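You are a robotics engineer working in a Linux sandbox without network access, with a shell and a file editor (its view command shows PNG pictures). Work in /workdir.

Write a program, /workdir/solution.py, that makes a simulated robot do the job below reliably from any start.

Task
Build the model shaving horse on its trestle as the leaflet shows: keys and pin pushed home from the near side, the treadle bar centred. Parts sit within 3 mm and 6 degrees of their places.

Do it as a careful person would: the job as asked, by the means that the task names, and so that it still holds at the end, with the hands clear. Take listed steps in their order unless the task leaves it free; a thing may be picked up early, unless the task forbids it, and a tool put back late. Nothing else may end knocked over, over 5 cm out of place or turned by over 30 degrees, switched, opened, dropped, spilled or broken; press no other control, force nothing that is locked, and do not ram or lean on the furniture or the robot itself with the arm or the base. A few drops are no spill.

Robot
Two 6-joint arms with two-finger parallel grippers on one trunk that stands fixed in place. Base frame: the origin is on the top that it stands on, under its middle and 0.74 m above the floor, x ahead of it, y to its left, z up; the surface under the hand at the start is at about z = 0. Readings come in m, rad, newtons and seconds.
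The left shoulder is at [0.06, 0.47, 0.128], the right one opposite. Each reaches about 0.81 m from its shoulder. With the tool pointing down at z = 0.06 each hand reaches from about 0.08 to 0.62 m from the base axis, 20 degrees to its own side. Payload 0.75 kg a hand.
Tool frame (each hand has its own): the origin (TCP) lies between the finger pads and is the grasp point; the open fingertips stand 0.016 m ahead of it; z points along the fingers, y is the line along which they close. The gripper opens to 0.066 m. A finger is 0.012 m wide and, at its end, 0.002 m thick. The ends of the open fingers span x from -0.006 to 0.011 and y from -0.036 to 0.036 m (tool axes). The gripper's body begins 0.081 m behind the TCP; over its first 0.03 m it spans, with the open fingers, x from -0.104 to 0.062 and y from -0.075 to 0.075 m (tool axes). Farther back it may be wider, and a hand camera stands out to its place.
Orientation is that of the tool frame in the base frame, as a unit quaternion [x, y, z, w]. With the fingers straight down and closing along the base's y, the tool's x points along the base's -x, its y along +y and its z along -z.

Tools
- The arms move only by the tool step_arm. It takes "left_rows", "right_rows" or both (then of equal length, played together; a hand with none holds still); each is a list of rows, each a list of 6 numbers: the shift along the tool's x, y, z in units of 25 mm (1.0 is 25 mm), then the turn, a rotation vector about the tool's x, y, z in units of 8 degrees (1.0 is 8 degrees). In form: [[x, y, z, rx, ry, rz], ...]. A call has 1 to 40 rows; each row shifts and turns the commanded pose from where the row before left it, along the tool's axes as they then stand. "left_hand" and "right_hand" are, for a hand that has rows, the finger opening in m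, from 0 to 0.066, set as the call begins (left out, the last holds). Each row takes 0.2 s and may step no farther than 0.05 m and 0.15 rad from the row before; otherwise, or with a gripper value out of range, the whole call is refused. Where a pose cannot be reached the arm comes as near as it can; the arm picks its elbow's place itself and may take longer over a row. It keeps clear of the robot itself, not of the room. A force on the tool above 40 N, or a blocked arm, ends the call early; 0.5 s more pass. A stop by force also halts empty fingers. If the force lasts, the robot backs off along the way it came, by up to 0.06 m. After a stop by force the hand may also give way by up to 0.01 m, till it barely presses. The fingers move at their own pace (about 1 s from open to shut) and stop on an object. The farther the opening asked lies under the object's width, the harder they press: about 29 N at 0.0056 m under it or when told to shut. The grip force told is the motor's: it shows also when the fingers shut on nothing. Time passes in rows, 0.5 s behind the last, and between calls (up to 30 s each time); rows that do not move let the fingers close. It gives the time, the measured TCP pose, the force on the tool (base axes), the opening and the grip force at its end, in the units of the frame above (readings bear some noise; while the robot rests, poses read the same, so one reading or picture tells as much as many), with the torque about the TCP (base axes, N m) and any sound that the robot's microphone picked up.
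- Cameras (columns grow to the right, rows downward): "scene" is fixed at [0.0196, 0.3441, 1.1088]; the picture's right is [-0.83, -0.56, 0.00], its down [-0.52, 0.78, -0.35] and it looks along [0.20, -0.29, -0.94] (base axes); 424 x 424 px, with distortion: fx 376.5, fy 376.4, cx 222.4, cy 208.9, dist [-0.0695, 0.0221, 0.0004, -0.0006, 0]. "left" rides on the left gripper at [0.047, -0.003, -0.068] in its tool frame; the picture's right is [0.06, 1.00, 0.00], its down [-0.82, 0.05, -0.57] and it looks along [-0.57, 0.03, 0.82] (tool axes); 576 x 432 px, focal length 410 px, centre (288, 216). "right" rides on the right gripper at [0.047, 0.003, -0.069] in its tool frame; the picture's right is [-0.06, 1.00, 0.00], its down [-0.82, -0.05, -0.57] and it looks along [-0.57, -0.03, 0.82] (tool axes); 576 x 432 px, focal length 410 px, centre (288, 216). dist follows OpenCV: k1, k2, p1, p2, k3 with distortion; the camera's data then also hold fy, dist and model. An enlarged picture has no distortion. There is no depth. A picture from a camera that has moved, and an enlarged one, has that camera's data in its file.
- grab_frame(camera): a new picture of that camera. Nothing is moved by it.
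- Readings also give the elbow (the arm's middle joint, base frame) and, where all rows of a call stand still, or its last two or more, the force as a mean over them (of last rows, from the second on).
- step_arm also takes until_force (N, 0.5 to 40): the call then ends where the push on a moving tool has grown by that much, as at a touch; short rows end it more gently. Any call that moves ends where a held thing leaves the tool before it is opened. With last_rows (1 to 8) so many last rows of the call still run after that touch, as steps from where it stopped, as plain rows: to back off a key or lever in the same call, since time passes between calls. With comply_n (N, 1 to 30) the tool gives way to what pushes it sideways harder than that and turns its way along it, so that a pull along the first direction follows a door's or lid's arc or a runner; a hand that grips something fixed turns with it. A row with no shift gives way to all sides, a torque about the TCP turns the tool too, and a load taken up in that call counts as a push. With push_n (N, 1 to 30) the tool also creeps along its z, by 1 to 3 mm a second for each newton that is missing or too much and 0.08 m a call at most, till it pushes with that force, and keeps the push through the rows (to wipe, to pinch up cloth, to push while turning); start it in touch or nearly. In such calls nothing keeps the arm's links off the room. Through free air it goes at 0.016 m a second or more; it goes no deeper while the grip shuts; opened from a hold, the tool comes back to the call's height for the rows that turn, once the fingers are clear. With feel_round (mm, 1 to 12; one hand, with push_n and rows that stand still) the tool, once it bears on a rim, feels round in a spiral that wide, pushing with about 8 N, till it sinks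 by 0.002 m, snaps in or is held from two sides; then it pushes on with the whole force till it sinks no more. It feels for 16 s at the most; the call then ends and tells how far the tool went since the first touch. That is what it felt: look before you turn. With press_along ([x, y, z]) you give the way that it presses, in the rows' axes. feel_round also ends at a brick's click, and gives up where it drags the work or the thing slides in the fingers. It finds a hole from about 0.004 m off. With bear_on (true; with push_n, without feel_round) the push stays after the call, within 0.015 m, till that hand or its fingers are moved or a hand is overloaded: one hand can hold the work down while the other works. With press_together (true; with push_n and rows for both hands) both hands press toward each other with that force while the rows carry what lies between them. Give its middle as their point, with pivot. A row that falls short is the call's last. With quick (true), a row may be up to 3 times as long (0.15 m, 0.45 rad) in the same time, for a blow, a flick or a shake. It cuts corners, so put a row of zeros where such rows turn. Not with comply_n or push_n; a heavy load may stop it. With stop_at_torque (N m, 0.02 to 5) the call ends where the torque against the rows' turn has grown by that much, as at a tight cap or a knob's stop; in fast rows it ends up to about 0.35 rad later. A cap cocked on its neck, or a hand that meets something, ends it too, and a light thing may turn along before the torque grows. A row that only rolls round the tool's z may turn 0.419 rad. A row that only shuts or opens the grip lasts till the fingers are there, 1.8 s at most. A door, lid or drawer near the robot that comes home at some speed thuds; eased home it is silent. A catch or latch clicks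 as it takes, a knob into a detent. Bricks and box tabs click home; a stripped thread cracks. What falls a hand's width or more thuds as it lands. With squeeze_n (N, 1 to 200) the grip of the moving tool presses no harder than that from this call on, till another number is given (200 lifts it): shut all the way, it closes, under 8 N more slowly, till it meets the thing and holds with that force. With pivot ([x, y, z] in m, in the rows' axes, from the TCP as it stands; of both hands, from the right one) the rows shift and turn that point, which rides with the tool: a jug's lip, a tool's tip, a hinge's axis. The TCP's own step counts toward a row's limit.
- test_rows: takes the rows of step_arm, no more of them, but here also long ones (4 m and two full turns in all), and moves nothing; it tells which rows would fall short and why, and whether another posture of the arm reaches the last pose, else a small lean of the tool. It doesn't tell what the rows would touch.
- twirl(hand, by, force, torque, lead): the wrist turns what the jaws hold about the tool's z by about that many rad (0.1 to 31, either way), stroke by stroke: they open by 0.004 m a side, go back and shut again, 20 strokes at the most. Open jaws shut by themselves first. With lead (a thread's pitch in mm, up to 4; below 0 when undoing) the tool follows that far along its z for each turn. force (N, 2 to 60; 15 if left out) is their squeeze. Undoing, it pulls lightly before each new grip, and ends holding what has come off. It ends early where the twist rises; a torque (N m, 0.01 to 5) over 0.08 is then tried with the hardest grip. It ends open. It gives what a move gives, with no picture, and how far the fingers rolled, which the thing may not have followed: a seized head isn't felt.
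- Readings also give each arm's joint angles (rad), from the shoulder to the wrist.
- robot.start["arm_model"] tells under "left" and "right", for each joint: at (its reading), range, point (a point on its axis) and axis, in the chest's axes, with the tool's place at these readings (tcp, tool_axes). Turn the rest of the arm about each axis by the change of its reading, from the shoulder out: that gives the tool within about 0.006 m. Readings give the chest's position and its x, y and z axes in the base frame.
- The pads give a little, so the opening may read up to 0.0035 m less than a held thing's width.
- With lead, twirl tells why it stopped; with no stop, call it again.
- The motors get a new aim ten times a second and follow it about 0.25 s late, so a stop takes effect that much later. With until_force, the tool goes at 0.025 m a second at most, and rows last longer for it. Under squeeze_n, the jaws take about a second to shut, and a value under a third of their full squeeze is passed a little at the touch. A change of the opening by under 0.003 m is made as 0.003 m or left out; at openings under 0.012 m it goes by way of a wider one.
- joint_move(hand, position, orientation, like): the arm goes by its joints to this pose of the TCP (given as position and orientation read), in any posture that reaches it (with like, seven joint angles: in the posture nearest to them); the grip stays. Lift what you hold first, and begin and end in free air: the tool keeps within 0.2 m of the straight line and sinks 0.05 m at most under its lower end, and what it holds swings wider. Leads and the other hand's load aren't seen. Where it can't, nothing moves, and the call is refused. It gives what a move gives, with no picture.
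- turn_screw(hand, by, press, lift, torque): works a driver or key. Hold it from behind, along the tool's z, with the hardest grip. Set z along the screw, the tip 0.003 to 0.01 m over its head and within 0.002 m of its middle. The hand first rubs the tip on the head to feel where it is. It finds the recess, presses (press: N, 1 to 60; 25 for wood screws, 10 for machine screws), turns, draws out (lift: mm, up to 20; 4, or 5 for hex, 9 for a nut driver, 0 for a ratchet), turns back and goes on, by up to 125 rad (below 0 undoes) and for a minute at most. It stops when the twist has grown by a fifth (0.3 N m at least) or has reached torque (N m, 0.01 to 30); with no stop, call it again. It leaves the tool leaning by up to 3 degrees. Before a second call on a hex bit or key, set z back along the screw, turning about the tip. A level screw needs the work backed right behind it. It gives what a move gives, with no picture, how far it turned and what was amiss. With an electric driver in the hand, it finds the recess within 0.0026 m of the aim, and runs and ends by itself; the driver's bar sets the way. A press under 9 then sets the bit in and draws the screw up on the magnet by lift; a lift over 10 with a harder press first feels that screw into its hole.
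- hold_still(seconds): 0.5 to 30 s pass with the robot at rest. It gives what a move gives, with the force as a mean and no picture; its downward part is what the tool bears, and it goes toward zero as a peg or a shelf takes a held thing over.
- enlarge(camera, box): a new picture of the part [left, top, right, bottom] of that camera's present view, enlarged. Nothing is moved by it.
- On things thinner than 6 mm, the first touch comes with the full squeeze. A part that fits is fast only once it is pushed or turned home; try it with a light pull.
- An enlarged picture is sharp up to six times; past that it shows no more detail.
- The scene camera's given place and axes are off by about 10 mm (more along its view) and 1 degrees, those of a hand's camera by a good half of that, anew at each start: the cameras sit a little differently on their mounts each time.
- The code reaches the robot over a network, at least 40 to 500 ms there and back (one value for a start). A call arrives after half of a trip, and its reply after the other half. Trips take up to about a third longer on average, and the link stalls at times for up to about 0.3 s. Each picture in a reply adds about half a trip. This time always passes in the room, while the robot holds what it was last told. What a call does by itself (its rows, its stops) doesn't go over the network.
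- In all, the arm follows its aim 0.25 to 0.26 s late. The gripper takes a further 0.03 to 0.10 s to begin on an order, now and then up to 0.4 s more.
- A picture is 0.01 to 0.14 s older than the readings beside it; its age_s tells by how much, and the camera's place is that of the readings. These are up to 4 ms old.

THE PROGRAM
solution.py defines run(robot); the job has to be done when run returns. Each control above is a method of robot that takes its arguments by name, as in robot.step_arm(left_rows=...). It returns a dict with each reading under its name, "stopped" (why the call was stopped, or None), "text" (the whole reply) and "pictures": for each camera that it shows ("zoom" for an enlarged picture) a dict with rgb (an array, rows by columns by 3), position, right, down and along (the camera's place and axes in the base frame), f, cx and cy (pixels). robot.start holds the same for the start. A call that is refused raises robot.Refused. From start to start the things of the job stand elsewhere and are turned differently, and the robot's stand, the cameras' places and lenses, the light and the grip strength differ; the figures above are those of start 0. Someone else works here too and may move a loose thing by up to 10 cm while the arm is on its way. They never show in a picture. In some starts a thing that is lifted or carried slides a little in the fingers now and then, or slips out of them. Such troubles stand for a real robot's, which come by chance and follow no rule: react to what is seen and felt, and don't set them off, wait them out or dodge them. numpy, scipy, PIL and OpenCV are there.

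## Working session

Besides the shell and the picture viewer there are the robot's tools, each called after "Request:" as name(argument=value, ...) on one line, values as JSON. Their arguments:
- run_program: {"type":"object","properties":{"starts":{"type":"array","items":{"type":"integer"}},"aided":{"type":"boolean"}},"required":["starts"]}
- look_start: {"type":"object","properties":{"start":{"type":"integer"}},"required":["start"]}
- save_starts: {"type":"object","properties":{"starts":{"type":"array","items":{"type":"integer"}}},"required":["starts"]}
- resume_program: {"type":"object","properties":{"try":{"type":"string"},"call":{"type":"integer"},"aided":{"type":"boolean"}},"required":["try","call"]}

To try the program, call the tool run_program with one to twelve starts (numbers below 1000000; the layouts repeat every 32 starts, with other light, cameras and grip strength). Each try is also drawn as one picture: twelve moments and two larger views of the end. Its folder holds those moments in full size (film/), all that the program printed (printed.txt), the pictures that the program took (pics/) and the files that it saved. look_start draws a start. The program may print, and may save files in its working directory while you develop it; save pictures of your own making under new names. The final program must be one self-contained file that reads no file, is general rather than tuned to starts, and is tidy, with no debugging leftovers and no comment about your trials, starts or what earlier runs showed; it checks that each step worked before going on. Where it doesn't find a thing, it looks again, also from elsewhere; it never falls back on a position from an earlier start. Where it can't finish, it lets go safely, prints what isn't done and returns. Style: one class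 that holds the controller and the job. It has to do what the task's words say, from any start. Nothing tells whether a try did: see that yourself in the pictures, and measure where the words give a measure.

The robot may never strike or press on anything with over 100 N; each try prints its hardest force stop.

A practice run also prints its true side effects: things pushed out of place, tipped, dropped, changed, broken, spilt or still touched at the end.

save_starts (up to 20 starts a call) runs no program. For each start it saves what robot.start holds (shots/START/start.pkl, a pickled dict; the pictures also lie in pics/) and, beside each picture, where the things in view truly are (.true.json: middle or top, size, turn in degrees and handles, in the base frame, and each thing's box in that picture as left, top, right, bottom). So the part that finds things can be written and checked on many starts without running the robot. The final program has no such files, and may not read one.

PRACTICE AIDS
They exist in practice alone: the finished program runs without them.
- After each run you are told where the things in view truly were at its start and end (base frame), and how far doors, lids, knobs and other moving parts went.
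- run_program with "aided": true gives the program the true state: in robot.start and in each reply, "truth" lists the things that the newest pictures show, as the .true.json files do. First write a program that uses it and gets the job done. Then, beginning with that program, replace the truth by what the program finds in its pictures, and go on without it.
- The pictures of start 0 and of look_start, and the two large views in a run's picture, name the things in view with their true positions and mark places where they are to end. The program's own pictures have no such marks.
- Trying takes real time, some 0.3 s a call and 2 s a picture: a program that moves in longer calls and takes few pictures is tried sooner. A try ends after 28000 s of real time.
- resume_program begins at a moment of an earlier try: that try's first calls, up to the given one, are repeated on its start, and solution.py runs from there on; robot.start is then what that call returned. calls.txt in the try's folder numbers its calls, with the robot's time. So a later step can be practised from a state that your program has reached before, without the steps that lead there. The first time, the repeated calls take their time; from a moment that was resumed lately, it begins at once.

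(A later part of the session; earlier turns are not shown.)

```bash
cd /workdir && cat src/b_models.py src/d_arm.py
```

```text
# ---------------------------------------------------------------- the kit

KEY_HOLE = (8.6, 12)


@functools.lru_cache(16)
def fingers(gap, wider=0.0):
    """Both fingers at an opening, in the tool frame, with the middle of their ends on its z."""
    half = gap / MM / 2
    return solid(*[loft([(-45, rectangle(40.6 + wider, 19.5, -0.9, side * (half + 12.8))),
                         (16, rectangle(10 + wider, 1.4, 0, side * (half + 0.7)))], 'dark') for side in (-1, 1)])


def tenon(low, high, key_height, stuff):
    """A tenon with a bevelled top and the hole for its key."""
    shaft = rectangle(17.9, 14)
    return (loft([(low, shaft), (high - 2, shaft), (high, rectangle(14.2, 12.6))], stuff),
            bore(rectangle(*KEY_HOLE, 0, key_height), -7, 7, 0.9))


def slot(span, x, low, high):
    """A slot for the lever, with ends that are bevelled at the top."""
    return loft([(low, rectangle(span, 14.4, x)), (high - 2, rectangle(span, 14.4, x)), (high, rectangle(span + 4, 14.4, x))])


def kind(name, *pieces, lies=(), same=(), alike=(), mark=None, tip=(0, 0, 0), grips=(), holds=(), floor=0.0, **options):
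    """A kind of thing.

    lies: turns that lay it down in the ways it can rest; same: turns that leave it unchanged;
    alike: turns that nearly do; mark: a point, and an axis to view it along, that tells those apart;
    tip: the point that meets its hole or peg; grips: point, closing axis, width and cost of each place to take it;
    holds and floor: the names of the things that may rest on it, and at what height.
    """
    model = solid(*pieces, **options)
    rests = []
    for lying in lies or [np.eye(4)]:
        corners = place(lying, model.corners)
        rests.append(shifted(lying, -np.r_[place(lying, model.middle)[:2], corners[:, 2].min()]))
    return Record(name=name, model=model, stuff=pieces[0].stuff, rests=rests, same=np.array([np.eye(4), *same]),
                  alike=np.array([np.eye(4), *alike]), mark=mark, tip=np.multiply(tip, MM), grips=grips, holds=holds, floor=floor * MM,
                  balls=covering_balls(model) if grips else None)


UPRIGHT, HALF_TURN = np.eye(4), turned(Z, 180)
ROLLS = turned(Y, np.arange(15, 360, 15))
ON_A_SIDE = [turned(Y, 90), turned(X, 90)]
KEY_SLOPE = turned(X, -5)

TRESTLE = kind(
    'trestle', prism(rectangle(409, 129.5), 1, 16.7, 'walnut'),
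    *[loft([(16.7, circle(11.6, a * 184.7, b * 44.7)), (85.5, circle(14.2, a * 161.3, b * 17.2))], 'maple')
      for a in (-1, 1) for b in (-1, 1)],
    prism(rectangle(376, 48.2, -2.6), 85.5, 106.8, 'maple'),
    *[prism(rectangle(span, 14.5, x), 85.5, 106.8) for x, span in ((-155, 18.6), (-95, 18.6), (-27.8, 42))],
    *[prism(circle(7.7, x), 106.8, 128.2, 'walnut', (0, 1.4)) for x in (116, 144)], alike=[HALF_TURN], spacing=1.0 * MM)
LEAFLET = kind('leaflet', loft([(0, rectangle(420, 193)), (265, rectangle(420, 3, 0, 56))], 'paper'),
               spacing=2.0 * MM, steps=8)
BLOCK = kind('slotted block', prism(rectangle(180, 70), 0, 24, 'walnut', (0, 1.5)),
             *[prism(rectangle(span, 15.5, x), 8, 24) for x, span in ((-60, 19.5), (0, 19.5), (60, 27.5))],
             alike=[HALF_TURN], holds=['lever'], floor=8, spacing=1.0 * MM)
PIN_REST = kind('pin rest', *[prism(rectangle(200, 8, 0, y), 0, 12, 'maple') for y in (-16, 16)],
                *[prism(rectangle(8, 24, x), 0, 8, 'maple') for x in (-94, 94)],
                holds=['pin', 'treadle bar', 'key'], floor=11, spacing=1.0 * MM)
RISER = kind(
    'riser', prism(rectangle(17.9, 14.1), 0, 16, 'cherry'), prism(rectangle(29.9, 41.9), 16, 45.6, 'cherry'),
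    *tenon(45.6, 90, 71.4, 'cherry'), lies=[UPRIGHT, *ON_A_SIDE], alike=[HALF_TURN], mark=((0, 0, 71.4), Y),
    grips=[((0, 0, 78), Y, 14, 0), ((0, 0, 78), X, 18, 0), ((0, 0, 35), X, 30, 0.1), ((0, 0, 35), Y, 42, 0.1)])
BRIDGE = kind(
    'bridge', prism(cut_corners(rectangle(220, 43.6), 1.4), 0.5, 19.7, 'maple'),
    *[prism(rectangle(18.5, 14.4, x), 0.5, 19.7) for x in (-85, -25)], slot(31, 35, 0.5, 19.7),
    bore(circle(8.4, 35, 10), -21.8, -7.2, 1.4), bore(circle(8.4, 35, 10), 7.2, 21.8),
    lies=[UPRIGHT, turned(X, 90)], alike=[HALF_TURN], tip=(-55, 0, 0),
    grips=[((-45, 0, 10), Y, 44, 0), ((-20, 0, 10), Y, 44, 0.8), ((0, 0, 10), Y, 44, 1.5)])
LEVER = kind(
    'lever', loft([(0, rectangle(15.5, 14)), (4, rectangle(25.3, 14)), (149, rectangle(25.3, 14))], 'maple'),
    *tenon(149, 195, 176.3, 'maple'), bore(circle(8.4, 0, 128), -7, 7, 1.4), bore(circle(9.3, 0, 25.2), -7, 7, 1.4),
    lies=[UPRIGHT, *ON_A_SIDE], alike=[HALF_TURN], mark=((0, 0, 176.3), Y),
    grips=[((0, 0, 172), Y, 14, 0), ((0, 0, 172), X, 18, 0.2)])
HEAD = kind(
    'head', prism(np.array([(33, 14), (17, 24), (-33, 24), (-33, -24), (17, -24), (33, -14)]), 0, 22, 'walnut', (2, 2)),
    prism(rectangle(18.6, 14.4, -13.2), 0, 22), alike=[HALF_TURN], tip=(-13, 0, 0), grips=[((-4, 0, 11), Y, 48, 0)])
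SEAT = kind('seat', prism(superellipse(58, 92), 0, 14, 'cherry', (2, 2)),
            *[prism(circle(8.4, x), 0, 14) for x in (-14, 14)], same=[HALF_TURN], grips=[((0, 0, 7), X, 58, 0)])
PAD = kind('pad', prism(superellipse(54, 84), 0, 15, 'leather', (3.5, 3.5)),
           same=[HALF_TURN], grips=[((0, 0, 7.5), X, 54, 0)])
KEY = kind('key', loft([(-28, rectangle(7.9, 14.6)), (28, rectangle(7.9, 4.8))], 'walnut', 'y'),
           lies=[KEY_SLOPE, turned(Y, 90)], same=[turned(Y, 180)], alike=[HALF_TURN],
           mark=((0, 0, 0), X), tip=(0, 28, 0),
           grips=[((0, -22, 0), X, 8, 0), ((0, -14, 0), X, 8, 0.5), ((0, -20, 0), Z, 13, 0.8)])
PIN = kind('pin', prism(circle(14), -36.5, -19.5, 'brass', (1.6, 0), 'y'),
           loft([(-19.5, circle(7.9)), (30.2, circle(7.9)), (36.5, circle(3.4))], 'brass', 'y'),
           same=ROLLS, alike=[HALF_TURN], tip=(0, 36, 0), grips=[((0, -30, 0), X, 14, 0), ((0, -8, 0), X, 8, 0.5)])
BAR = kind('treadle bar', prism(circle(8.9), -60, 60, 'walnut', (1.5, 1.5), 'y'),
           same=[*ROLLS, HALF_TURN, *(HALF_TURN @ ROLLS)], grips=[((0, y, 0), X, 9, 0) for y in (-54, -20, 20, 54)])
KIT = (TRESTLE, LEAFLET, BRIDGE, BLOCK, PIN_REST, LEVER, SEAT, HEAD, PAD, RISER, RISER, BAR, PIN, KEY, KEY, KEY)


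def look_alikes(kind, frame):
    """A resting thing's pose and, if there is one, another in which it would look nearly the same."""
    frames = frame @ kind.alike
    if kind is KEY:
        frames[1] = frames[1] @ turned(X, -10 * round(frame[2, 2]))
    return frames


def step(kind, on, seat, way, gate, borne, watched, home, catch, rise=0.0, pauses=(), play=(0.4, 0.3, 0.3, 0.4, 0.4, 0.4),
         pivot=None):
    """A step of the leaflet: a part goes to its seat on an earlier step's part (0 is the trestle), along a way.

    Depths are distances from the seat. The part meets its hole at the gate, stays up by itself from the depth borne
    on, is looked at where its tip is at the depth watched, is in its place from the depth home on, and may be taken
    anew at the pauses. It enters higher by the rise, is caught by the bevels if its tip is no farther off than the
    catch, along x and across that, and sits with a play, in mm and degrees, about its middle or a pivot.
    """
    return Record(kind=kind, on=on, seat=seat, way=way, level=way[2] == 0, gate=gate * MM, borne=borne * MM,
                  watched=watched * MM, home=home * MM, catch=np.repeat(catch, [1, 2]) * MM, rise=rise * MM,
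                  ends=np.multiply([0, *pauses], MM), play=np.multiply(play, np.repeat([MM, DEG], 3)),
                  pivot=pose(kind.model.middle) if pivot is None else pivot)


def key_step(on, height, rise):
    return step(KEY, on, at(0, 1, height) @ KEY_SLOPE, Y, 36, 16, 36, 1.8, (1, 2.2), rise, play=(0.4, 1.5, 0.5, 1, 2, 1.5))


# Till the first key holds its tail down, the bridge hangs forward and tilts the risers with it.
LEAFLET_STEPS = (
    *[step(RISER, 0, at(x, 0, 90.8), -Z, 16, 8, 25, 2.8, (1.2, 1.2), play=(0.7, 0.3, 0.4, 0.4, 1.2, 0.5)) for x in (-155, -95)],
    step(BRIDGE, 0, at(-70, 0, 136.4), -Z, 44.2, 34, 25, 7, (2, 1.2), play=(1.2, 0.4, 0.7, 0.6, 1.8, 0.4)),
    key_step(1, 70.3, 5), key_step(2, 70.3, 3.5),
    step(LEVER, 0, at(-34.6, 0, 18.2), -Z, 138, 120, 114, 2.8, (2.8, 1.1), play=(1.2, 0.3, 0.7, 0.3, 2.5, 0.6), pivot=at(z=128)),
    step(PIN, 3, at(35, -3.6, 10), Y, 54.7, 30, 55, 2, (1.8, 1.8), pauses=(12, 26), play=(0.3, 1, 0.3, 0.5, 0, 0.5)),
    step(BAR, 6, at(0, 0, 25.2), Y, 67, 46, 7, 1.8, (1.4, 1.4), pauses=(10, 20, 31, 41), play=(0.3, 1.5, 0.4, 2, 0, 2)),
    step(HEAD, 6, at(13.2, 0, 149), -Z, 46, 36, 30, 2.8, (2, 1.1), play=(0.4, 0.3, 0.4, 0.7, 1, 1)), key_step(6, 175.3, 3.5),
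    step(SEAT, 0, at(130, 0, 106.8), -Z, 21.5, 14, 15, 2.2, (1.4, 1.4)),
    step(PAD, 0, at(130, 0, 120.8), -Z, 7.5, 4, 8, 2.2, (1.4, 1.4)))


# ---------------------------------------------------------------- the arms

HANDS = ('left', 'right')
JOINT_SLOTS = [0, 1, 3, 4, 5, 6]
JOINT_LIMITS = np.array([[-1.08, -1.0, 0.4, -2.6, 0.25, -2.95], [1.315, 1.16, 2.8, 2.6, 2.16, 2.95]])
RUN_UP = np.array([0.006, 0.008, 0.007, 0.008, 0.008, 0.008])
NO_CREEP = np.array([0.45, 0.3, 0.43, 0.4, 0.4, 0.5])
UPPER_ARM, FOREARM, HAND_LENGTH = np.array([0.05955, 0.0, 0.3]), 0.3, 0.19974
WRIST_TO_TOOL = np.array([[0.0, 0, 1], [0, 1, 0], [-1, 0, 0]])
WIDE_OPEN, FINGER_TIP = 0.066, 0.016
NEAR_RIGHT_CORNER = (-0.04, -0.61)
SURVEY_PLACES = ((0.3, 0.4), (0.53, 0.42), (0.53, 0.14), (0.33, 0.0), (0.14, 0.15), (0.22, 0.27))
# Dip, distance, swing, roll and sideways aim of the views of the trestle that each arm is calibrated with.
TRESTLE_VIEWS = ((80, 0.33, 0, 0, 0.08), (50, 0.38, 30, 40, 0.08), (50, 0.38, -30, -40, 0),
                 (90, 0.3, 0, 70, -0.03), (70, 0.3, 0, -70, 0.05), (35, 0.45, 0, 0, 0))
GLANCES = np.array([*turned(X, [0, 16]), *turned(Y, [-21, 21])])
WINDOW, HOVER, PINCH_GAP, TRACKED = 0.055, 0.0025, 0.0325, 0.25
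STANDOFF, HEADROOM, LIFT, RETREAT = 0.014, 0.008 * Z, 0.04 * Z, at(z=-40)

# Balls (x, y, z and radius) that cover the upper arm, the forearm and the hand without its fingers.
UPPER_BALLS = MM * np.array([[0, 0, 120, 32], [0, 0, 180, 32], [0, 0, 240, 35], [5, 0, 295, 42], [60, 0, 300, 48]])
FORE_BALLS = MM * np.array([[x, 0, 0, 32] for x in (70, 110, 150)] + [[x, 0, 0, 45] for x in (200, 250, 300)])
HAND_BALLS = MM * np.array([[0, y, -85, 24] for y in range(-60, 61, 20)] + [
    [-8, 0, -115, 36], [50, 0, -82, 15], [32, 0, -85, 8], [-88, -8, -120, 31], [-88, 8, -120, 31],
    [-52, 0, -126, 18], [-5, 0, -155, 40]])
BODY_BALLS = len(UPPER_BALLS) + len(FORE_BALLS) + len(HAND_BALLS)


def read_tool(reply, hand):
    return pose(reply[f'{hand}_position'], Rotation.from_quat(reply[f'{hand}_orientation']).as_matrix())


def link_frames(chain, joints):
    """Poses of the turret, upper arm, forearm, rolled forearm, wrist and tool."""
    angles = np.moveaxis(joints + chain.offsets, -1, 0)
    links = [pose(rotation=spin(Z, chain.side * angles[0])), pose(rotation=spin(Y, angles[1])),
             pose(UPPER_ARM, spin(Y, angles[2] - np.pi / 2)), pose(rotation=spin(X, chain.side * angles[3])),
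             pose(X * FOREARM, spin(Y, angles[4])),
             pose(X * HAND_LENGTH, spin(X, chain.side * angles[5]) @ WRIST_TO_TOOL) @ chain.flange]
    return list(itertools.accumulate(links, np.matmul, initial=chain.base))[1:]


def tool_at(chain, joints):
    return link_frames(chain, joints)[-1]


def tool_rates(chain, joints):
    """The tool's twist for a unit turn of each joint, as columns."""
    return twist_between(tool_at(chain, joints), tool_at(chain, joints + 1e-5 * np.eye(6))).T / 1e-5


def joints_for(chain, tool):
    """The joint angles, elbow up and wrist bent down, for tool poses; NaN where they are too far."""
    tool = inverse(chain.base) @ tool @ inverse(chain.flange)
    wrist = tool[..., :3, 3] - tool[..., :3, 2] * HAND_LENGTH
    span, upper = length(wrist, axis=-1), length(UPPER_ARM)
    span = np.where((span > 0.05) & (span < upper + FOREARM), span, np.nan)
    crank = np.arctan2(UPPER_ARM[0], UPPER_ARM[2])
    heading = np.arctan2(wrist[..., 1], wrist[..., 0])
    lean = (np.arctan2(np.hypot(wrist[..., 0], wrist[..., 1]), wrist[..., 2]) - crank
            - np.arccos((span ** 2 + upper ** 2 - FOREARM ** 2) / (2 * span * upper)))
    bend = np.arccos((span ** 2 - upper ** 2 - FOREARM ** 2) / (2 * upper * FOREARM)) + crank
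    rest = spin(Y, np.pi / 2 - lean - bend) @ spin(Z, -heading) @ tool[..., :3, :3] @ WRIST_TO_TOOL.T
    roll, twist = np.arctan2(rest[..., 1, 0], -rest[..., 2, 0]), np.arctan2(rest[..., 0, 1], rest[..., 0, 2])
    nod = np.arccos(np.clip(rest[..., 0, 0], -1, 1))
    angles = [chain.side * heading, lean, bend, chain.side * roll, nod, chain.side * twist]
    return np.stack(angles, -1) - chain.offsets


def joint_room(joints):
    """How far postures are from the nearest joint limit; below zero where they cannot be taken."""
    return np.nan_to_num(np.minimum(joints - JOINT_LIMITS[0], JOINT_LIMITS[1] - joints).min(-1), nan=-1.0)


def wrist_radius(joints):
    """How far the wrist stands out from the turret's axis."""
    lean, bend = joints[..., 1], joints[..., 2]
    return UPPER_ARM[0] * np.cos(lean) + UPPER_ARM[2] * np.sin(lean) + FOREARM * np.sin(lean + bend)


def hand_axes(heading, pitch=0.0, roll=0.0):
    """Tool axes with the camera looking toward a heading and the fingers leaning that way by pitch."""
    return spin(Z, heading) @ spin(X, roll) @ spin(Y, -pitch) @ np.diag([-1.0, 1, -1])


def finger_balls(gap):
    """Balls that cover both fingers at an opening."""
    rows = ((15, 4, 1, 0), (9, 5, 1.8, 0.3), (2, 5.8, 2.8, 0.7), (-7, 7, 4.2, 1), (-18, 8.5, 6, 1.5),
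            (-32, 10, 8.5, 2), (-50, 16, 12, 1), (-66, 10, 13, 1))
    return MM * np.array([[across * half, side * (gap / MM / 2 + radius + toe), z, radius]
                          for z, half, radius, toe in rows for across in (-1, 0, 1) for side in (-1, 1)])


def arm_balls(chain, joints, tool_balls):
    """Centres and radii of the balls on an arm: the upper arm's first, the tool's last."""
    frames = link_frames(chain, joints)
    sets = [(frames[1], UPPER_BALLS), (frames[2], FORE_BALLS), (frames[5], tool_balls)]
    return (np.concatenate([place(frame, balls[:, :3]) for frame, balls in sets], -2),
            np.concatenate([balls[:, 3] for _, balls in sets]))


def box(low, high, frame=np.eye(4), skin=0.0):
    """An obstacle between two corners of a frame, grown on all sides by a skin."""
    low, high = np.asarray(low, float), np.asarray(high, float)
    return Record(back=inverse(frame @ pose((low + high) / 2)), half=(high - low) / 2, skin=skin)


def box_distances(boxes, points, horizon=0.1):
    """Each point's distance from the nearest box, up to a horizon; below zero inside."""
    flat = points.reshape(-1, 3)
    nearest = np.full(len(flat), horizon)
    for obstacle in boxes if len(flat) else ():
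        beyond = np.abs(place(obstacle.back, flat)) - obstacle.half
        farthest = np.maximum(np.maximum(beyond[:, 0], beyond[:, 1]), beyond[:, 2])
        close = np.flatnonzero(farthest - obstacle.skin < nearest)
        outside = length(np.maximum(beyond[close], 0), axis=1)
        nearest[close] = np.minimum(nearest[close], np.where(outside > 0, outside, farthest[close]) - obstacle.skin)
    return nearest.reshape(points.shape[:-1])


def ball_distances(points, centres, radii):
    """Each point's distance from the nearest ball."""
    batches = np.array_split(points.reshape(-1, 3), points.size // 3000 + 1)
    return np.concatenate([(cdist(batch, centres) - radii).min(1) for batch in batches]).reshape(points.shape[:-1])


def free_room(chain, postures, tool_balls, boxes, beside=None):
    """For each posture and each ball on an arm, the distance to boxes, to the arm itself and to balls beside it."""
    centres, radii = arm_balls(chain, postures, tool_balls)
    distances, hand = box_distances(boxes, centres), (..., slice(-len(tool_balls), None))
    if beside:
        distances = np.minimum(distances, ball_distances(centres, *beside) - 0.015)
    own = length(centres[..., -len(tool_balls):, None, :] - centres[..., None, :3, :], axis=-1).min(-1) - 0.05
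    distances[hand] = np.minimum(distances[hand], own)
    return distances - radii


def line_of(start, end, step):
    """Evenly spaced postures after start, up to end."""
    count = int(np.abs(end - start).max() / step) + 1
    return start + (end - start) * (np.arange(1, count + 1) / count)[:, None]


def find_path(start, goal, is_free, random, rounds=400):
    """Corner postures of a free way between two postures, found by growing a tree from each; or None."""
    def free_part(a, b):
        line = line_of(a, b, 0.04)
        return line[:np.argmin(np.r_[is_free(line), False])]

    def joined(a, b):
        return is_free(line_of(a, b, 0.04)).all()

    if joined(start, goal):
        return [goal]
    trees = [[[start]], [[goal]]]
    weights = np.array([1, 1, 1, 0.4, 0.5, 0.3])
    for attempt in range(rounds):
        spread = 0.25 + attempt / rounds
        aim = start + (goal - start) * random.uniform(-0.1, 1.1, 6) + random.normal([0, -0.25, -0.1, 0, 0, 0], spread)
        aim = np.clip(aim, *JOINT_LIMITS)
        branches = {}
        for k in (attempt % 2, 1 - attempt % 2):
            branch = min(trees[k], key=lambda way: np.abs((way[-1] - aim) * weights).sum())
            grown = free_part(branch[-1], aim)
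            if len(grown) < 2:
                break
            branches[k] = branch + [grown[-1]]
            trees[k] += [branch + [grown[len(grown) // 2]], branches[k]]
            aim = grown[-1]
        if len(branches) == 2 and np.allclose(branches[0][-1], branches[1][-1]):
            corners, path = branches[0] + branches[1][-2::-1], [start]
            while len(corners) > 1:
                far = next((k for k in range(len(corners) - 1, 1, -1) if joined(corners[0], corners[k])), 1)
                corners = corners[far:]
                path.append(corners[0])
            return path[1:]
    return None


def grip_set(tools, widths, costs):
    """Ways to hold a part: the tool's poses in its frame, the fingers' gaps on it, and how poor each hold is."""
    return Record(tools=np.array(tools), widths=np.array(widths), costs=np.array(costs))


def some_grips(grips, which):
    return grip_set(grips.tools[which], grips.widths[which], grips.costs[which])


@functools.cache
def grips_on(name, askew=False):
    """The grips that lie flat on a part's faces, or else some that are askew and will only do to carry it."""
    kind = next(each for each in KIT if each.name == name)
    boxes, random, grips = [box(*ends) for ends in kind.model.bounds], np.random.default_rng(2), []
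    for (point, axis, width, cost), side in itertools.product(kind.grips, (1, -1)):
        angles, backs = np.reshape(np.meshgrid(np.arange(0, 360, 7.5) * DEG, np.array([0, 7, 10.5, 13]) * MM), (2, -1))
        angles, backs = (np.tile(values, 60 if askew else 1) for values in (angles, backs))
        skews, slides = askew * random.normal(0, [[[15 * DEG]], [[0.2 * kind.model.radius]]], (2, len(angles), 3)) * (1 - axis)
        along = spin(axis, angles) @ np.roll(axis, 1)
        across = np.broadcast_to(side * axis, along.shape)
        axes = Rotation.from_rotvec(skews).as_matrix() @ np.stack([np.cross(across, along), across, along], -1)
        tools = pose(np.multiply(point, MM) + slides - axes[..., 2] * backs[:, None], axes)
        slant = length(skews, axis=1)
        widths = np.round((width + 10 * np.sin(slant)) / np.cos(slant)) * MM
        toes = place(tools, [[0, 0, FINGER_TIP - 3 * MM]]) + axes[:, None, :, 1] * (0.49 * width * MM / np.cos(slant))[:, None, None] * [[-1], [1]]
        keep = (box_distances(boxes, toes) < 0).all(1) & (widths < WIDE_OPEN - 4 * MM) & (slant < 35 * DEG)
        for each in np.unique(widths[keep]):
            balls, chosen = np.r_[HAND_BALLS + [0, 0, 0, 8 * MM], finger_balls(each + 2 * MM)], keep & (widths == each)
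            keep[chosen] = np.all(box_distances(boxes, place(tools[chosen], balls[:, :3])) > balls[:, 3], 1)
        costs = cost + 0.7 * (backs / 0.013) ** 3 + 4 * slant + 20 * length(slides, axis=1)
        grips.append((tools[keep], widths[keep], costs[keep]))
    return grip_set(*map(np.concatenate, zip(*grips)))


def opening_for(width):
    return min(width + 12 * MM, WIDE_OPEN)
```

```bash
cd /workdir && cat src/f_class.py
```

```text
# ---------------------------------------------------------------- the controller and the job

class HorseBuilder:
    """Drives both arms, keeps track of where everything is, and builds the model."""

    def __init__(self, robot):
        self.robot = robot
        self.random = np.random.default_rng(0)
        self.arms = [self.new_arm(name, side) for name, side in zip(HANDS, (-1, 1))]
        self.things = [Record(kind=each, frame=None, state='loose', failures=0, pinches=0) for each in KIT]
        self.trestle = self.things[0]
        self.trestle.state = 'built'
        self.parts = [self.trestle] + [None] * len(LEAFLET_STEPS)
        self.walls = np.array([0.62, 0.555])
        self.unexplored = [box((0.2, -2, 0), (2, 2, 0.2)), box((-1, -0.33, 0), (2, 0.33, 0.2)),
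                           box((0.49, -2, 0), (2, 0.2, 0.27))]
        self.take_readings(robot.start, True)

    @property
    def built(self):
        return [part for part in self.parts if part and part.state == 'built']

    # ------------------------------------------------------------ moving

    def new_arm(self, name, side):
        drawn = Record(side=side, base=pose((0.06, -side * 0.47, 0.128)), offsets=np.zeros(6), flange=np.eye(4))
        arm = Record(name=name, side=side, drawn=drawn, chain=changed(drawn, flange=at(x=3.3)), fix=np.eye(4),
                     doubt=1.0, load=None, way=np.ones(6), slack=np.zeros((2, 6)), troubles=[])
        arm.mount = inverse(read_tool(self.robot.start, name) @ arm.chain.flange) @ make_view(
            self.robot.start['pictures'][name]).frame
        return arm

    def take_readings(self, reply, reset):
        for arm in self.arms:
            tool, joints = read_tool(reply, arm.name), np.array(reply[f'{arm.name}_joint angles'])[JOINT_SLOTS]
            rates, miss = tool_rates(arm.drawn, joints)[:3], tool[:3, 3] - tool_at(arm.drawn, joints)[:3, 3]
            arm.joints = joints + rates.T @ np.linalg.solve(rates @ rates.T + 0.04 * np.eye(3), miss)
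            arm.gap, arm.reading = reply[f'{arm.name}_finger_gap'], list(reply[f'{arm.name}_joint angles'])
            if reset:
                arm.command, arm.aim = tool, arm.joints

    @staticmethod
    def tool(arm):
        """Where an arm's tool truly is, as far as is known."""
        return arm.fix @ tool_at(arm.chain, arm.joints)

    @staticmethod
    def posture(arm, tool):
        return joints_for(arm.chain, inverse(arm.fix) @ tool)

    def other(self, arm):
        return self.arms[arm is self.arms[0]]

    @staticmethod
    def lag(arm, joints, resting=False):
        """By how much friction and weight leave each joint off its command: the way that it last moved, or so that it stays."""
        reach = length(place(inverse(arm.drawn.base) @ tool_at(arm.drawn, joints), -0.08 * Z)[:2])
        back, forth = arm.slack + [[0.003, 0.012 + 0.06 * reach, 0.015, 0.003, 0.003, 0.003],
                                   [-0.003, 0.002, -0.004, -0.003, -0.003, -0.003]]
        return forth + (back - forth) * (NO_CREEP if resting else arm.way < 0)

    @staticmethod
    def learn_lag(arm, start):
        """Take what an arm in free air lacks of its aim, coming from a posture, as a lesson about its joints' friction."""
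        miss = np.clip(arm.joints - arm.aim, -0.02, 0.02)
        telling = ((arm.joints - start) * arm.way > 0.0015) | (miss * arm.way < 0)
        miss *= np.clip(np.abs(miss) / 0.006, 0.5, 0.9) * telling
        arm.slack = np.clip(arm.slack + miss * [arm.way < 0, arm.way > 0], -0.03, 0.03)
        arm.aim = arm.aim + miss

    def rows_to(self, arm, joints, resting=False):
        """The rows that take an arm's command to where it brings the joints to a posture."""
        twist, rows = twist_between(arm.command, tool_at(arm.drawn, joints - self.lag(arm, joints, resting))), []
        count = int(max(length(twist[:3]) / 0.049, length(twist[3:]) / 0.147)) + 1
        for _ in range(count):
            back = arm.command[:3, :3].T
            rows.append(np.r_[back @ twist[:3] / 0.025, back @ twist[3:] / (8 * DEG)] / count)
            arm.command = nudged(arm.command, twist / count)
        return rows

    def follow(self, arm, postures, opening=None, rest=3, **options):
        """Lead an arm through postures, one to a row, and ease off so that it does not creep on; tells whether nothing stopped it."""
        rows = []
        for joints in postures:
            change = joints - arm.aim
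            arm.way, arm.aim = np.where(np.abs(change) > 1e-4, np.sign(change), arm.way), joints
            rows += self.rows_to(arm, joints)
        rows += [np.zeros(6)] * rest + self.rows_to(arm, arm.aim, True)
        if opening is not None:
            options[f'{arm.name}_hand'] = float(np.clip(opening, 0, WIDE_OPEN))
        for batch in np.array_split(rows, (len(rows) + 39) // 40):
            reply = self.robot.step_arm(**{f'{arm.name}_rows': batch.tolist()}, **options)
            self.take_readings(reply, bool(reply['stopped']))
            if reply['stopped'] or 'out of reach' in reply['text']:
                arm.troubles.append(arm.joints)
                if not reply['stopped']:
                    self.renew_command(arm)
                return False
        return True

    def glide(self, arm, tool, pace=0.008):
        """Move a tool straight to a pose, by what it lacks of it; tells whether nothing stopped it."""
        start = self.tool(arm)
        twist = twist_between(start, tool)
        count = int(max(length(twist[:3]) / pace, length(twist[3:]) / 0.04)) + 1
        changes = self.posture(arm, np.array([nudged(start, twist * (k + 1) / count) for k in range(count)])) - arm.joints
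        if not np.abs(changes).max() < 1.5:
            return False
        changes[:, (np.abs(changes).max(0) < 0.0015) & (changes[-1] * arm.way < 0)] = 0
        return self.follow(arm, arm.joints + np.clip(arm.aim - arm.joints, -0.004, 0.004) + changes)

    def approach(self, arm, tool, way, free=True):
        """Back off a little and come to a pose along a way, so that the joints' friction acts the same each time."""
        goal = self.posture(arm, tool)
        run = goal - self.posture(arm, shifted(tool, -5 * MM * way))
        if not np.abs(np.r_[run, goal - arm.joints]).max() < 0.5:
            return False
        run = np.sign(np.where(np.abs(run) > 0.001, run, arm.way)) * np.maximum(np.abs(run), RUN_UP)
        for postures in (line_of(arm.joints, goal - run, 0.02), goal - run * np.linspace(0.75, 0, 4)[:, None]):
            start = arm.joints
            if not self.follow(arm, postures):
                return False
            if free:
                self.learn_lag(arm, start)
        return True

    def settle(self, arm, tool, way, within=1.2 * MM, tries=4):
        """Come to a pose in free air along a way, and again if the joints' friction leaves too much over."""
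        for _ in range(tries):
            if not self.approach(arm, tool, way):
                return False
            if gap_between(self.tool(arm), tool)[0] < within:
                break
        return True

    def wiggle(self, arm, tool, way, radius):
        """Press toward a pose while circling about it, so that a part finds its way past a rim."""
        shares = np.linspace(0, 1, 25)
        offsets = spin(way, 6 * np.pi * shares) @ unit(np.cross(way, X + Y + Z)) * radius * np.sin(np.pi * shares)[:, None]
        postures = self.posture(arm, shifted(tool, offsets))
        return np.abs(postures - arm.joints).max() < 0.5 and self.follow(arm, postures)

    def relax(self, arm):
        """Stop pressing on whatever holds an arm up."""
        arm.aim = arm.joints
        self.follow(arm, [], rest=0)

    def set_fingers(self, arm, opening):
        self.follow(arm, [], opening, 6)

    def squeeze(self, arm):
        """Shut the fingers, gently till they touch and then firmly; tells whether nothing stopped them."""
        self.relax(arm)
        free = self.follow(arm, [], 0.0, 8, squeeze_n=7)
        return self.follow(arm, [], 0.0 if free else None, 2, squeeze_n=200) and free

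    def renew_command(self, arm):
        """Command an arm to where it is, so that its command, which drifts with each row, is known again."""
        arm.aim, command = arm.joints, tool_at(arm.drawn, arm.joints - self.lag(arm, arm.joints, True))
        try:
            reply = self.robot.joint_move(hand=arm.name, position=command[:3, 3].tolist(), like=arm.reading,
                                          orientation=Rotation.from_matrix(command[:3, :3]).as_quat().tolist())
        except self.robot.Refused:
            return
        arm.command = command
        self.take_readings(reply, bool(reply['stopped']))

    def standing(self, without=()):
        """The things whose places are known and that are not in a hand."""
        return [thing for thing in self.things
                if thing.frame is not None and thing.state != 'held' and not any(thing is t for t in without)]

    def fixtures(self):
        """Boxes for what stands fast on the table: the walls, the camera's mast, a carton and the arms' bases."""
        front, left = self.walls
        boxes = [box((front, -2, 0), (2, 2, 2)), box((-2, left, 0), (2, 2, 2)),
                 box((-0.02, -0.02, 0), (0.02, 0.02, 1)), box((-0.05, -0.05, 0), (0.05, 0.05, 0.07)),
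                 box((0.35, -2, 0), (2, -0.62, 0.3)), box((-1, -2, 0), (2, -0.6, 0.06))]
        for base in (arm.drawn.base for arm in self.arms):
            boxes += [box(-0.108 * Z, -0.108 * Z, base, 0.119), box(-0.1 * Z, -0.013 * Z, base, 0.065),
                      box((-0.2, -0.06, -0.128), (0, 0.06, -0.045), base)]
        return boxes

    def obstacles(self, without=(), snug=False):
        """Boxes for the table, the fixtures and the things that stand about; snug has the built ones on their seats."""
        boxes = [box((-2, -2, -1), (2, 2, -1.5 * MM)), *self.fixtures(), *self.unexplored]
        for thing in self.standing(without):
            seated = snug and thing.state == 'built' and thing is not self.trestle
            frame = self.homes(thing.stroke.step)[thing.stroke.home] if seated else thing.frame
            boxes += [box(*ends, frame) for ends in thing.kind.model.bounds]
        return boxes

    @staticmethod
    def tool_balls(arm):
        """Balls that cover a hand and what it holds, in the tool's frame."""
        balls = [HAND_BALLS, finger_balls(arm.gap)]
        if arm.load:
            balls.append(np.c_[place(arm.grip, arm.load.kind.balls[:, :3]), arm.load.kind.balls[:, 3]])
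        return np.concatenate(balls)

    def balls(self, arm, joints=None):
        return arm_balls(arm.chain, arm.joints if joints is None else joints, self.tool_balls(arm))

    def travel(self, arm, goal, opening=None):
        """Take an arm to a posture through free air; tells whether it got there."""
        boxes, balls, beside = self.obstacles(), self.tool_balls(arm), self.balls(self.other(arm))
        if opening is not None:
            balls = np.r_[balls, finger_balls(opening)]
        ends = np.array([arm.joints, goal])
        if joint_room(goal) < -0.01:
            return False
        if opening is None and np.abs(goal - arm.joints).max() < 0.04:
            return True
        rooms = free_room(arm.chain, ends, balls, boxes, beside).min(1)

        def is_free(postures):
            nearness = np.abs(postures[:, None] - ends).max(-1)
            wanted = np.minimum(0.025, (rooms - 0.003 + 0.06 * nearness).min(1))
            return (free_room(arm.chain, postures, balls, boxes, beside).min(1) > wanted) & (wrist_radius(postures) > 0.1)

        path = find_path(arm.joints, goal, is_free, self.random)
        if path is None:
            return False
        arm.slack, arm.fix, arm.doubt = arm.slack / 2, np.eye(4), 1.0
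        self.renew_command(arm)
        if not self.follow(arm, np.concatenate([line_of(a, b, 0.08) for a, b in zip([arm.joints] + path, path)]), opening):
            return False
        self.learn_lag(arm, ([ends[0]] + path)[-2])
        return True

    def park(self, arm):
        return self.travel(arm, joints_for(arm.chain, pose((0.33, -arm.side * 0.38, 0.33), hand_axes(arm.side * 20 * DEG, 25 * DEG))))

    # ------------------------------------------------------------ looking

    def look(self, arm, point=None, radius=None):
        """A view from an arm's camera, enlarged to a ball round a point if one is given."""
        camera = self.tool(arm) @ arm.mount
        if point is None:
            picture = self.robot.grab_frame(camera=arm.name)['pictures'][arm.name]
        else:
            whole = Record(frame=camera, **lens_of(self.robot.start['pictures'][arm.name]))
            pixel, depth = project(whole, point)
            half = np.clip(radius / depth * whole.focal / whole.size[1], 1 / 12, 0.5) * whole.size
            pixel = np.clip(pixel, half, whole.size - half)
            picture = self.robot.enlarge(camera=arm.name, box=[int(v) for v in (*(pixel - half), *(pixel + half))])
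            picture = picture['pictures']['zoom']
        return self.placed(changed(make_view(picture), arm=arm, arms=[changed(each) for each in self.arms]))

    def placed(self, view):
        """A view with its camera and both hands where the arms' models put them when it was taken."""
        then = [changed(each, chain=arm.chain) for each, arm in zip(view.arms, self.arms)]
        own, other = then if view.arm is self.arms[0] else then[::-1]
        return changed(view, frame=self.tool(own) @ view.arm.mount, tool=self.tool(own), joints=own.joints, fix=own.fix, doubt=own.doubt,
                       blockers=[(fingers(each.gap, 7 * (each is other)), self.tool(each)) for each in then],
                       balls=arm_balls(other.chain, other.joints, HAND_BALLS))

    def viewpoints(self, arm, point, grid, beside, glances=np.eye(4)):
        """Which of the rows of heading, dip, distance and roll let an arm's camera face a point, but for some glances.

        Gives their numbers, the camera's poses and the postures.
        """
        axes = spin(Z, grid[:, 0]) @ spin(Y, grid[:, 1]) @ spin(X, grid[:, 3])
        cameras = pose(point - axes[:, :, 0] * grid[:, 2:3], axes @ np.c_[Y, Z, X] @ spin(X, -5 * DEG))[:, None] @ glances
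        postures = joints_for(arm.chain, cameras @ inverse(arm.mount))
        keep = (joint_room(postures) > 0.03) & (wrist_radius(postures) > 0.11)
        balls = np.r_[self.tool_balls(arm), finger_balls(WIDE_OPEN)]
        keep[keep] = free_room(arm.chain, postures[keep], balls, self.obstacles(), beside).min(1) > 0.025
        return np.nonzero(keep)[0], cameras[keep], postures[keep]

    def watch(self, arm, point, dip, distance, swings=(0.0,), roll=0.0, subject=None):
        """Point an arm's camera at a point, as nearly in one of the wished ways as there is room for.

        Swings are headings, counted from the arm's own toward the point. Only the subject may stand in the way.
        """
        offsets = np.array(list(itertools.product(np.arange(-60, 61, 20) * DEG, np.arange(-30, 31, 10) * DEG,
                                                  distance * np.array([0, -0.15, 0.15, 0.35]), np.arange(-150, 181, 30) * DEG)))
        grid = np.concatenate([offsets + [self.heading(arm, point) + swing, dip, distance, roll] for swing in swings])
        numbers, cameras, postures = self.viewpoints(arm, point, grid, self.balls(self.other(arm)))
        costs = np.abs(offsets[numbers % len(offsets)]) @ [0.4, 1, 1 / distance, 0.12]
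        for model, frame in self.solids([subject]) if subject else ():
            costs += thickness(model, frame, point, cameras[:, :3, 3]) > 0
        return any(self.travel(arm, postures[k], WIDE_OPEN) for k in np.argsort(costs)[:3])

    @staticmethod
    def heading(arm, point):
        return np.arctan2(*(point - arm.drawn.base[:3, 3])[1::-1])
```

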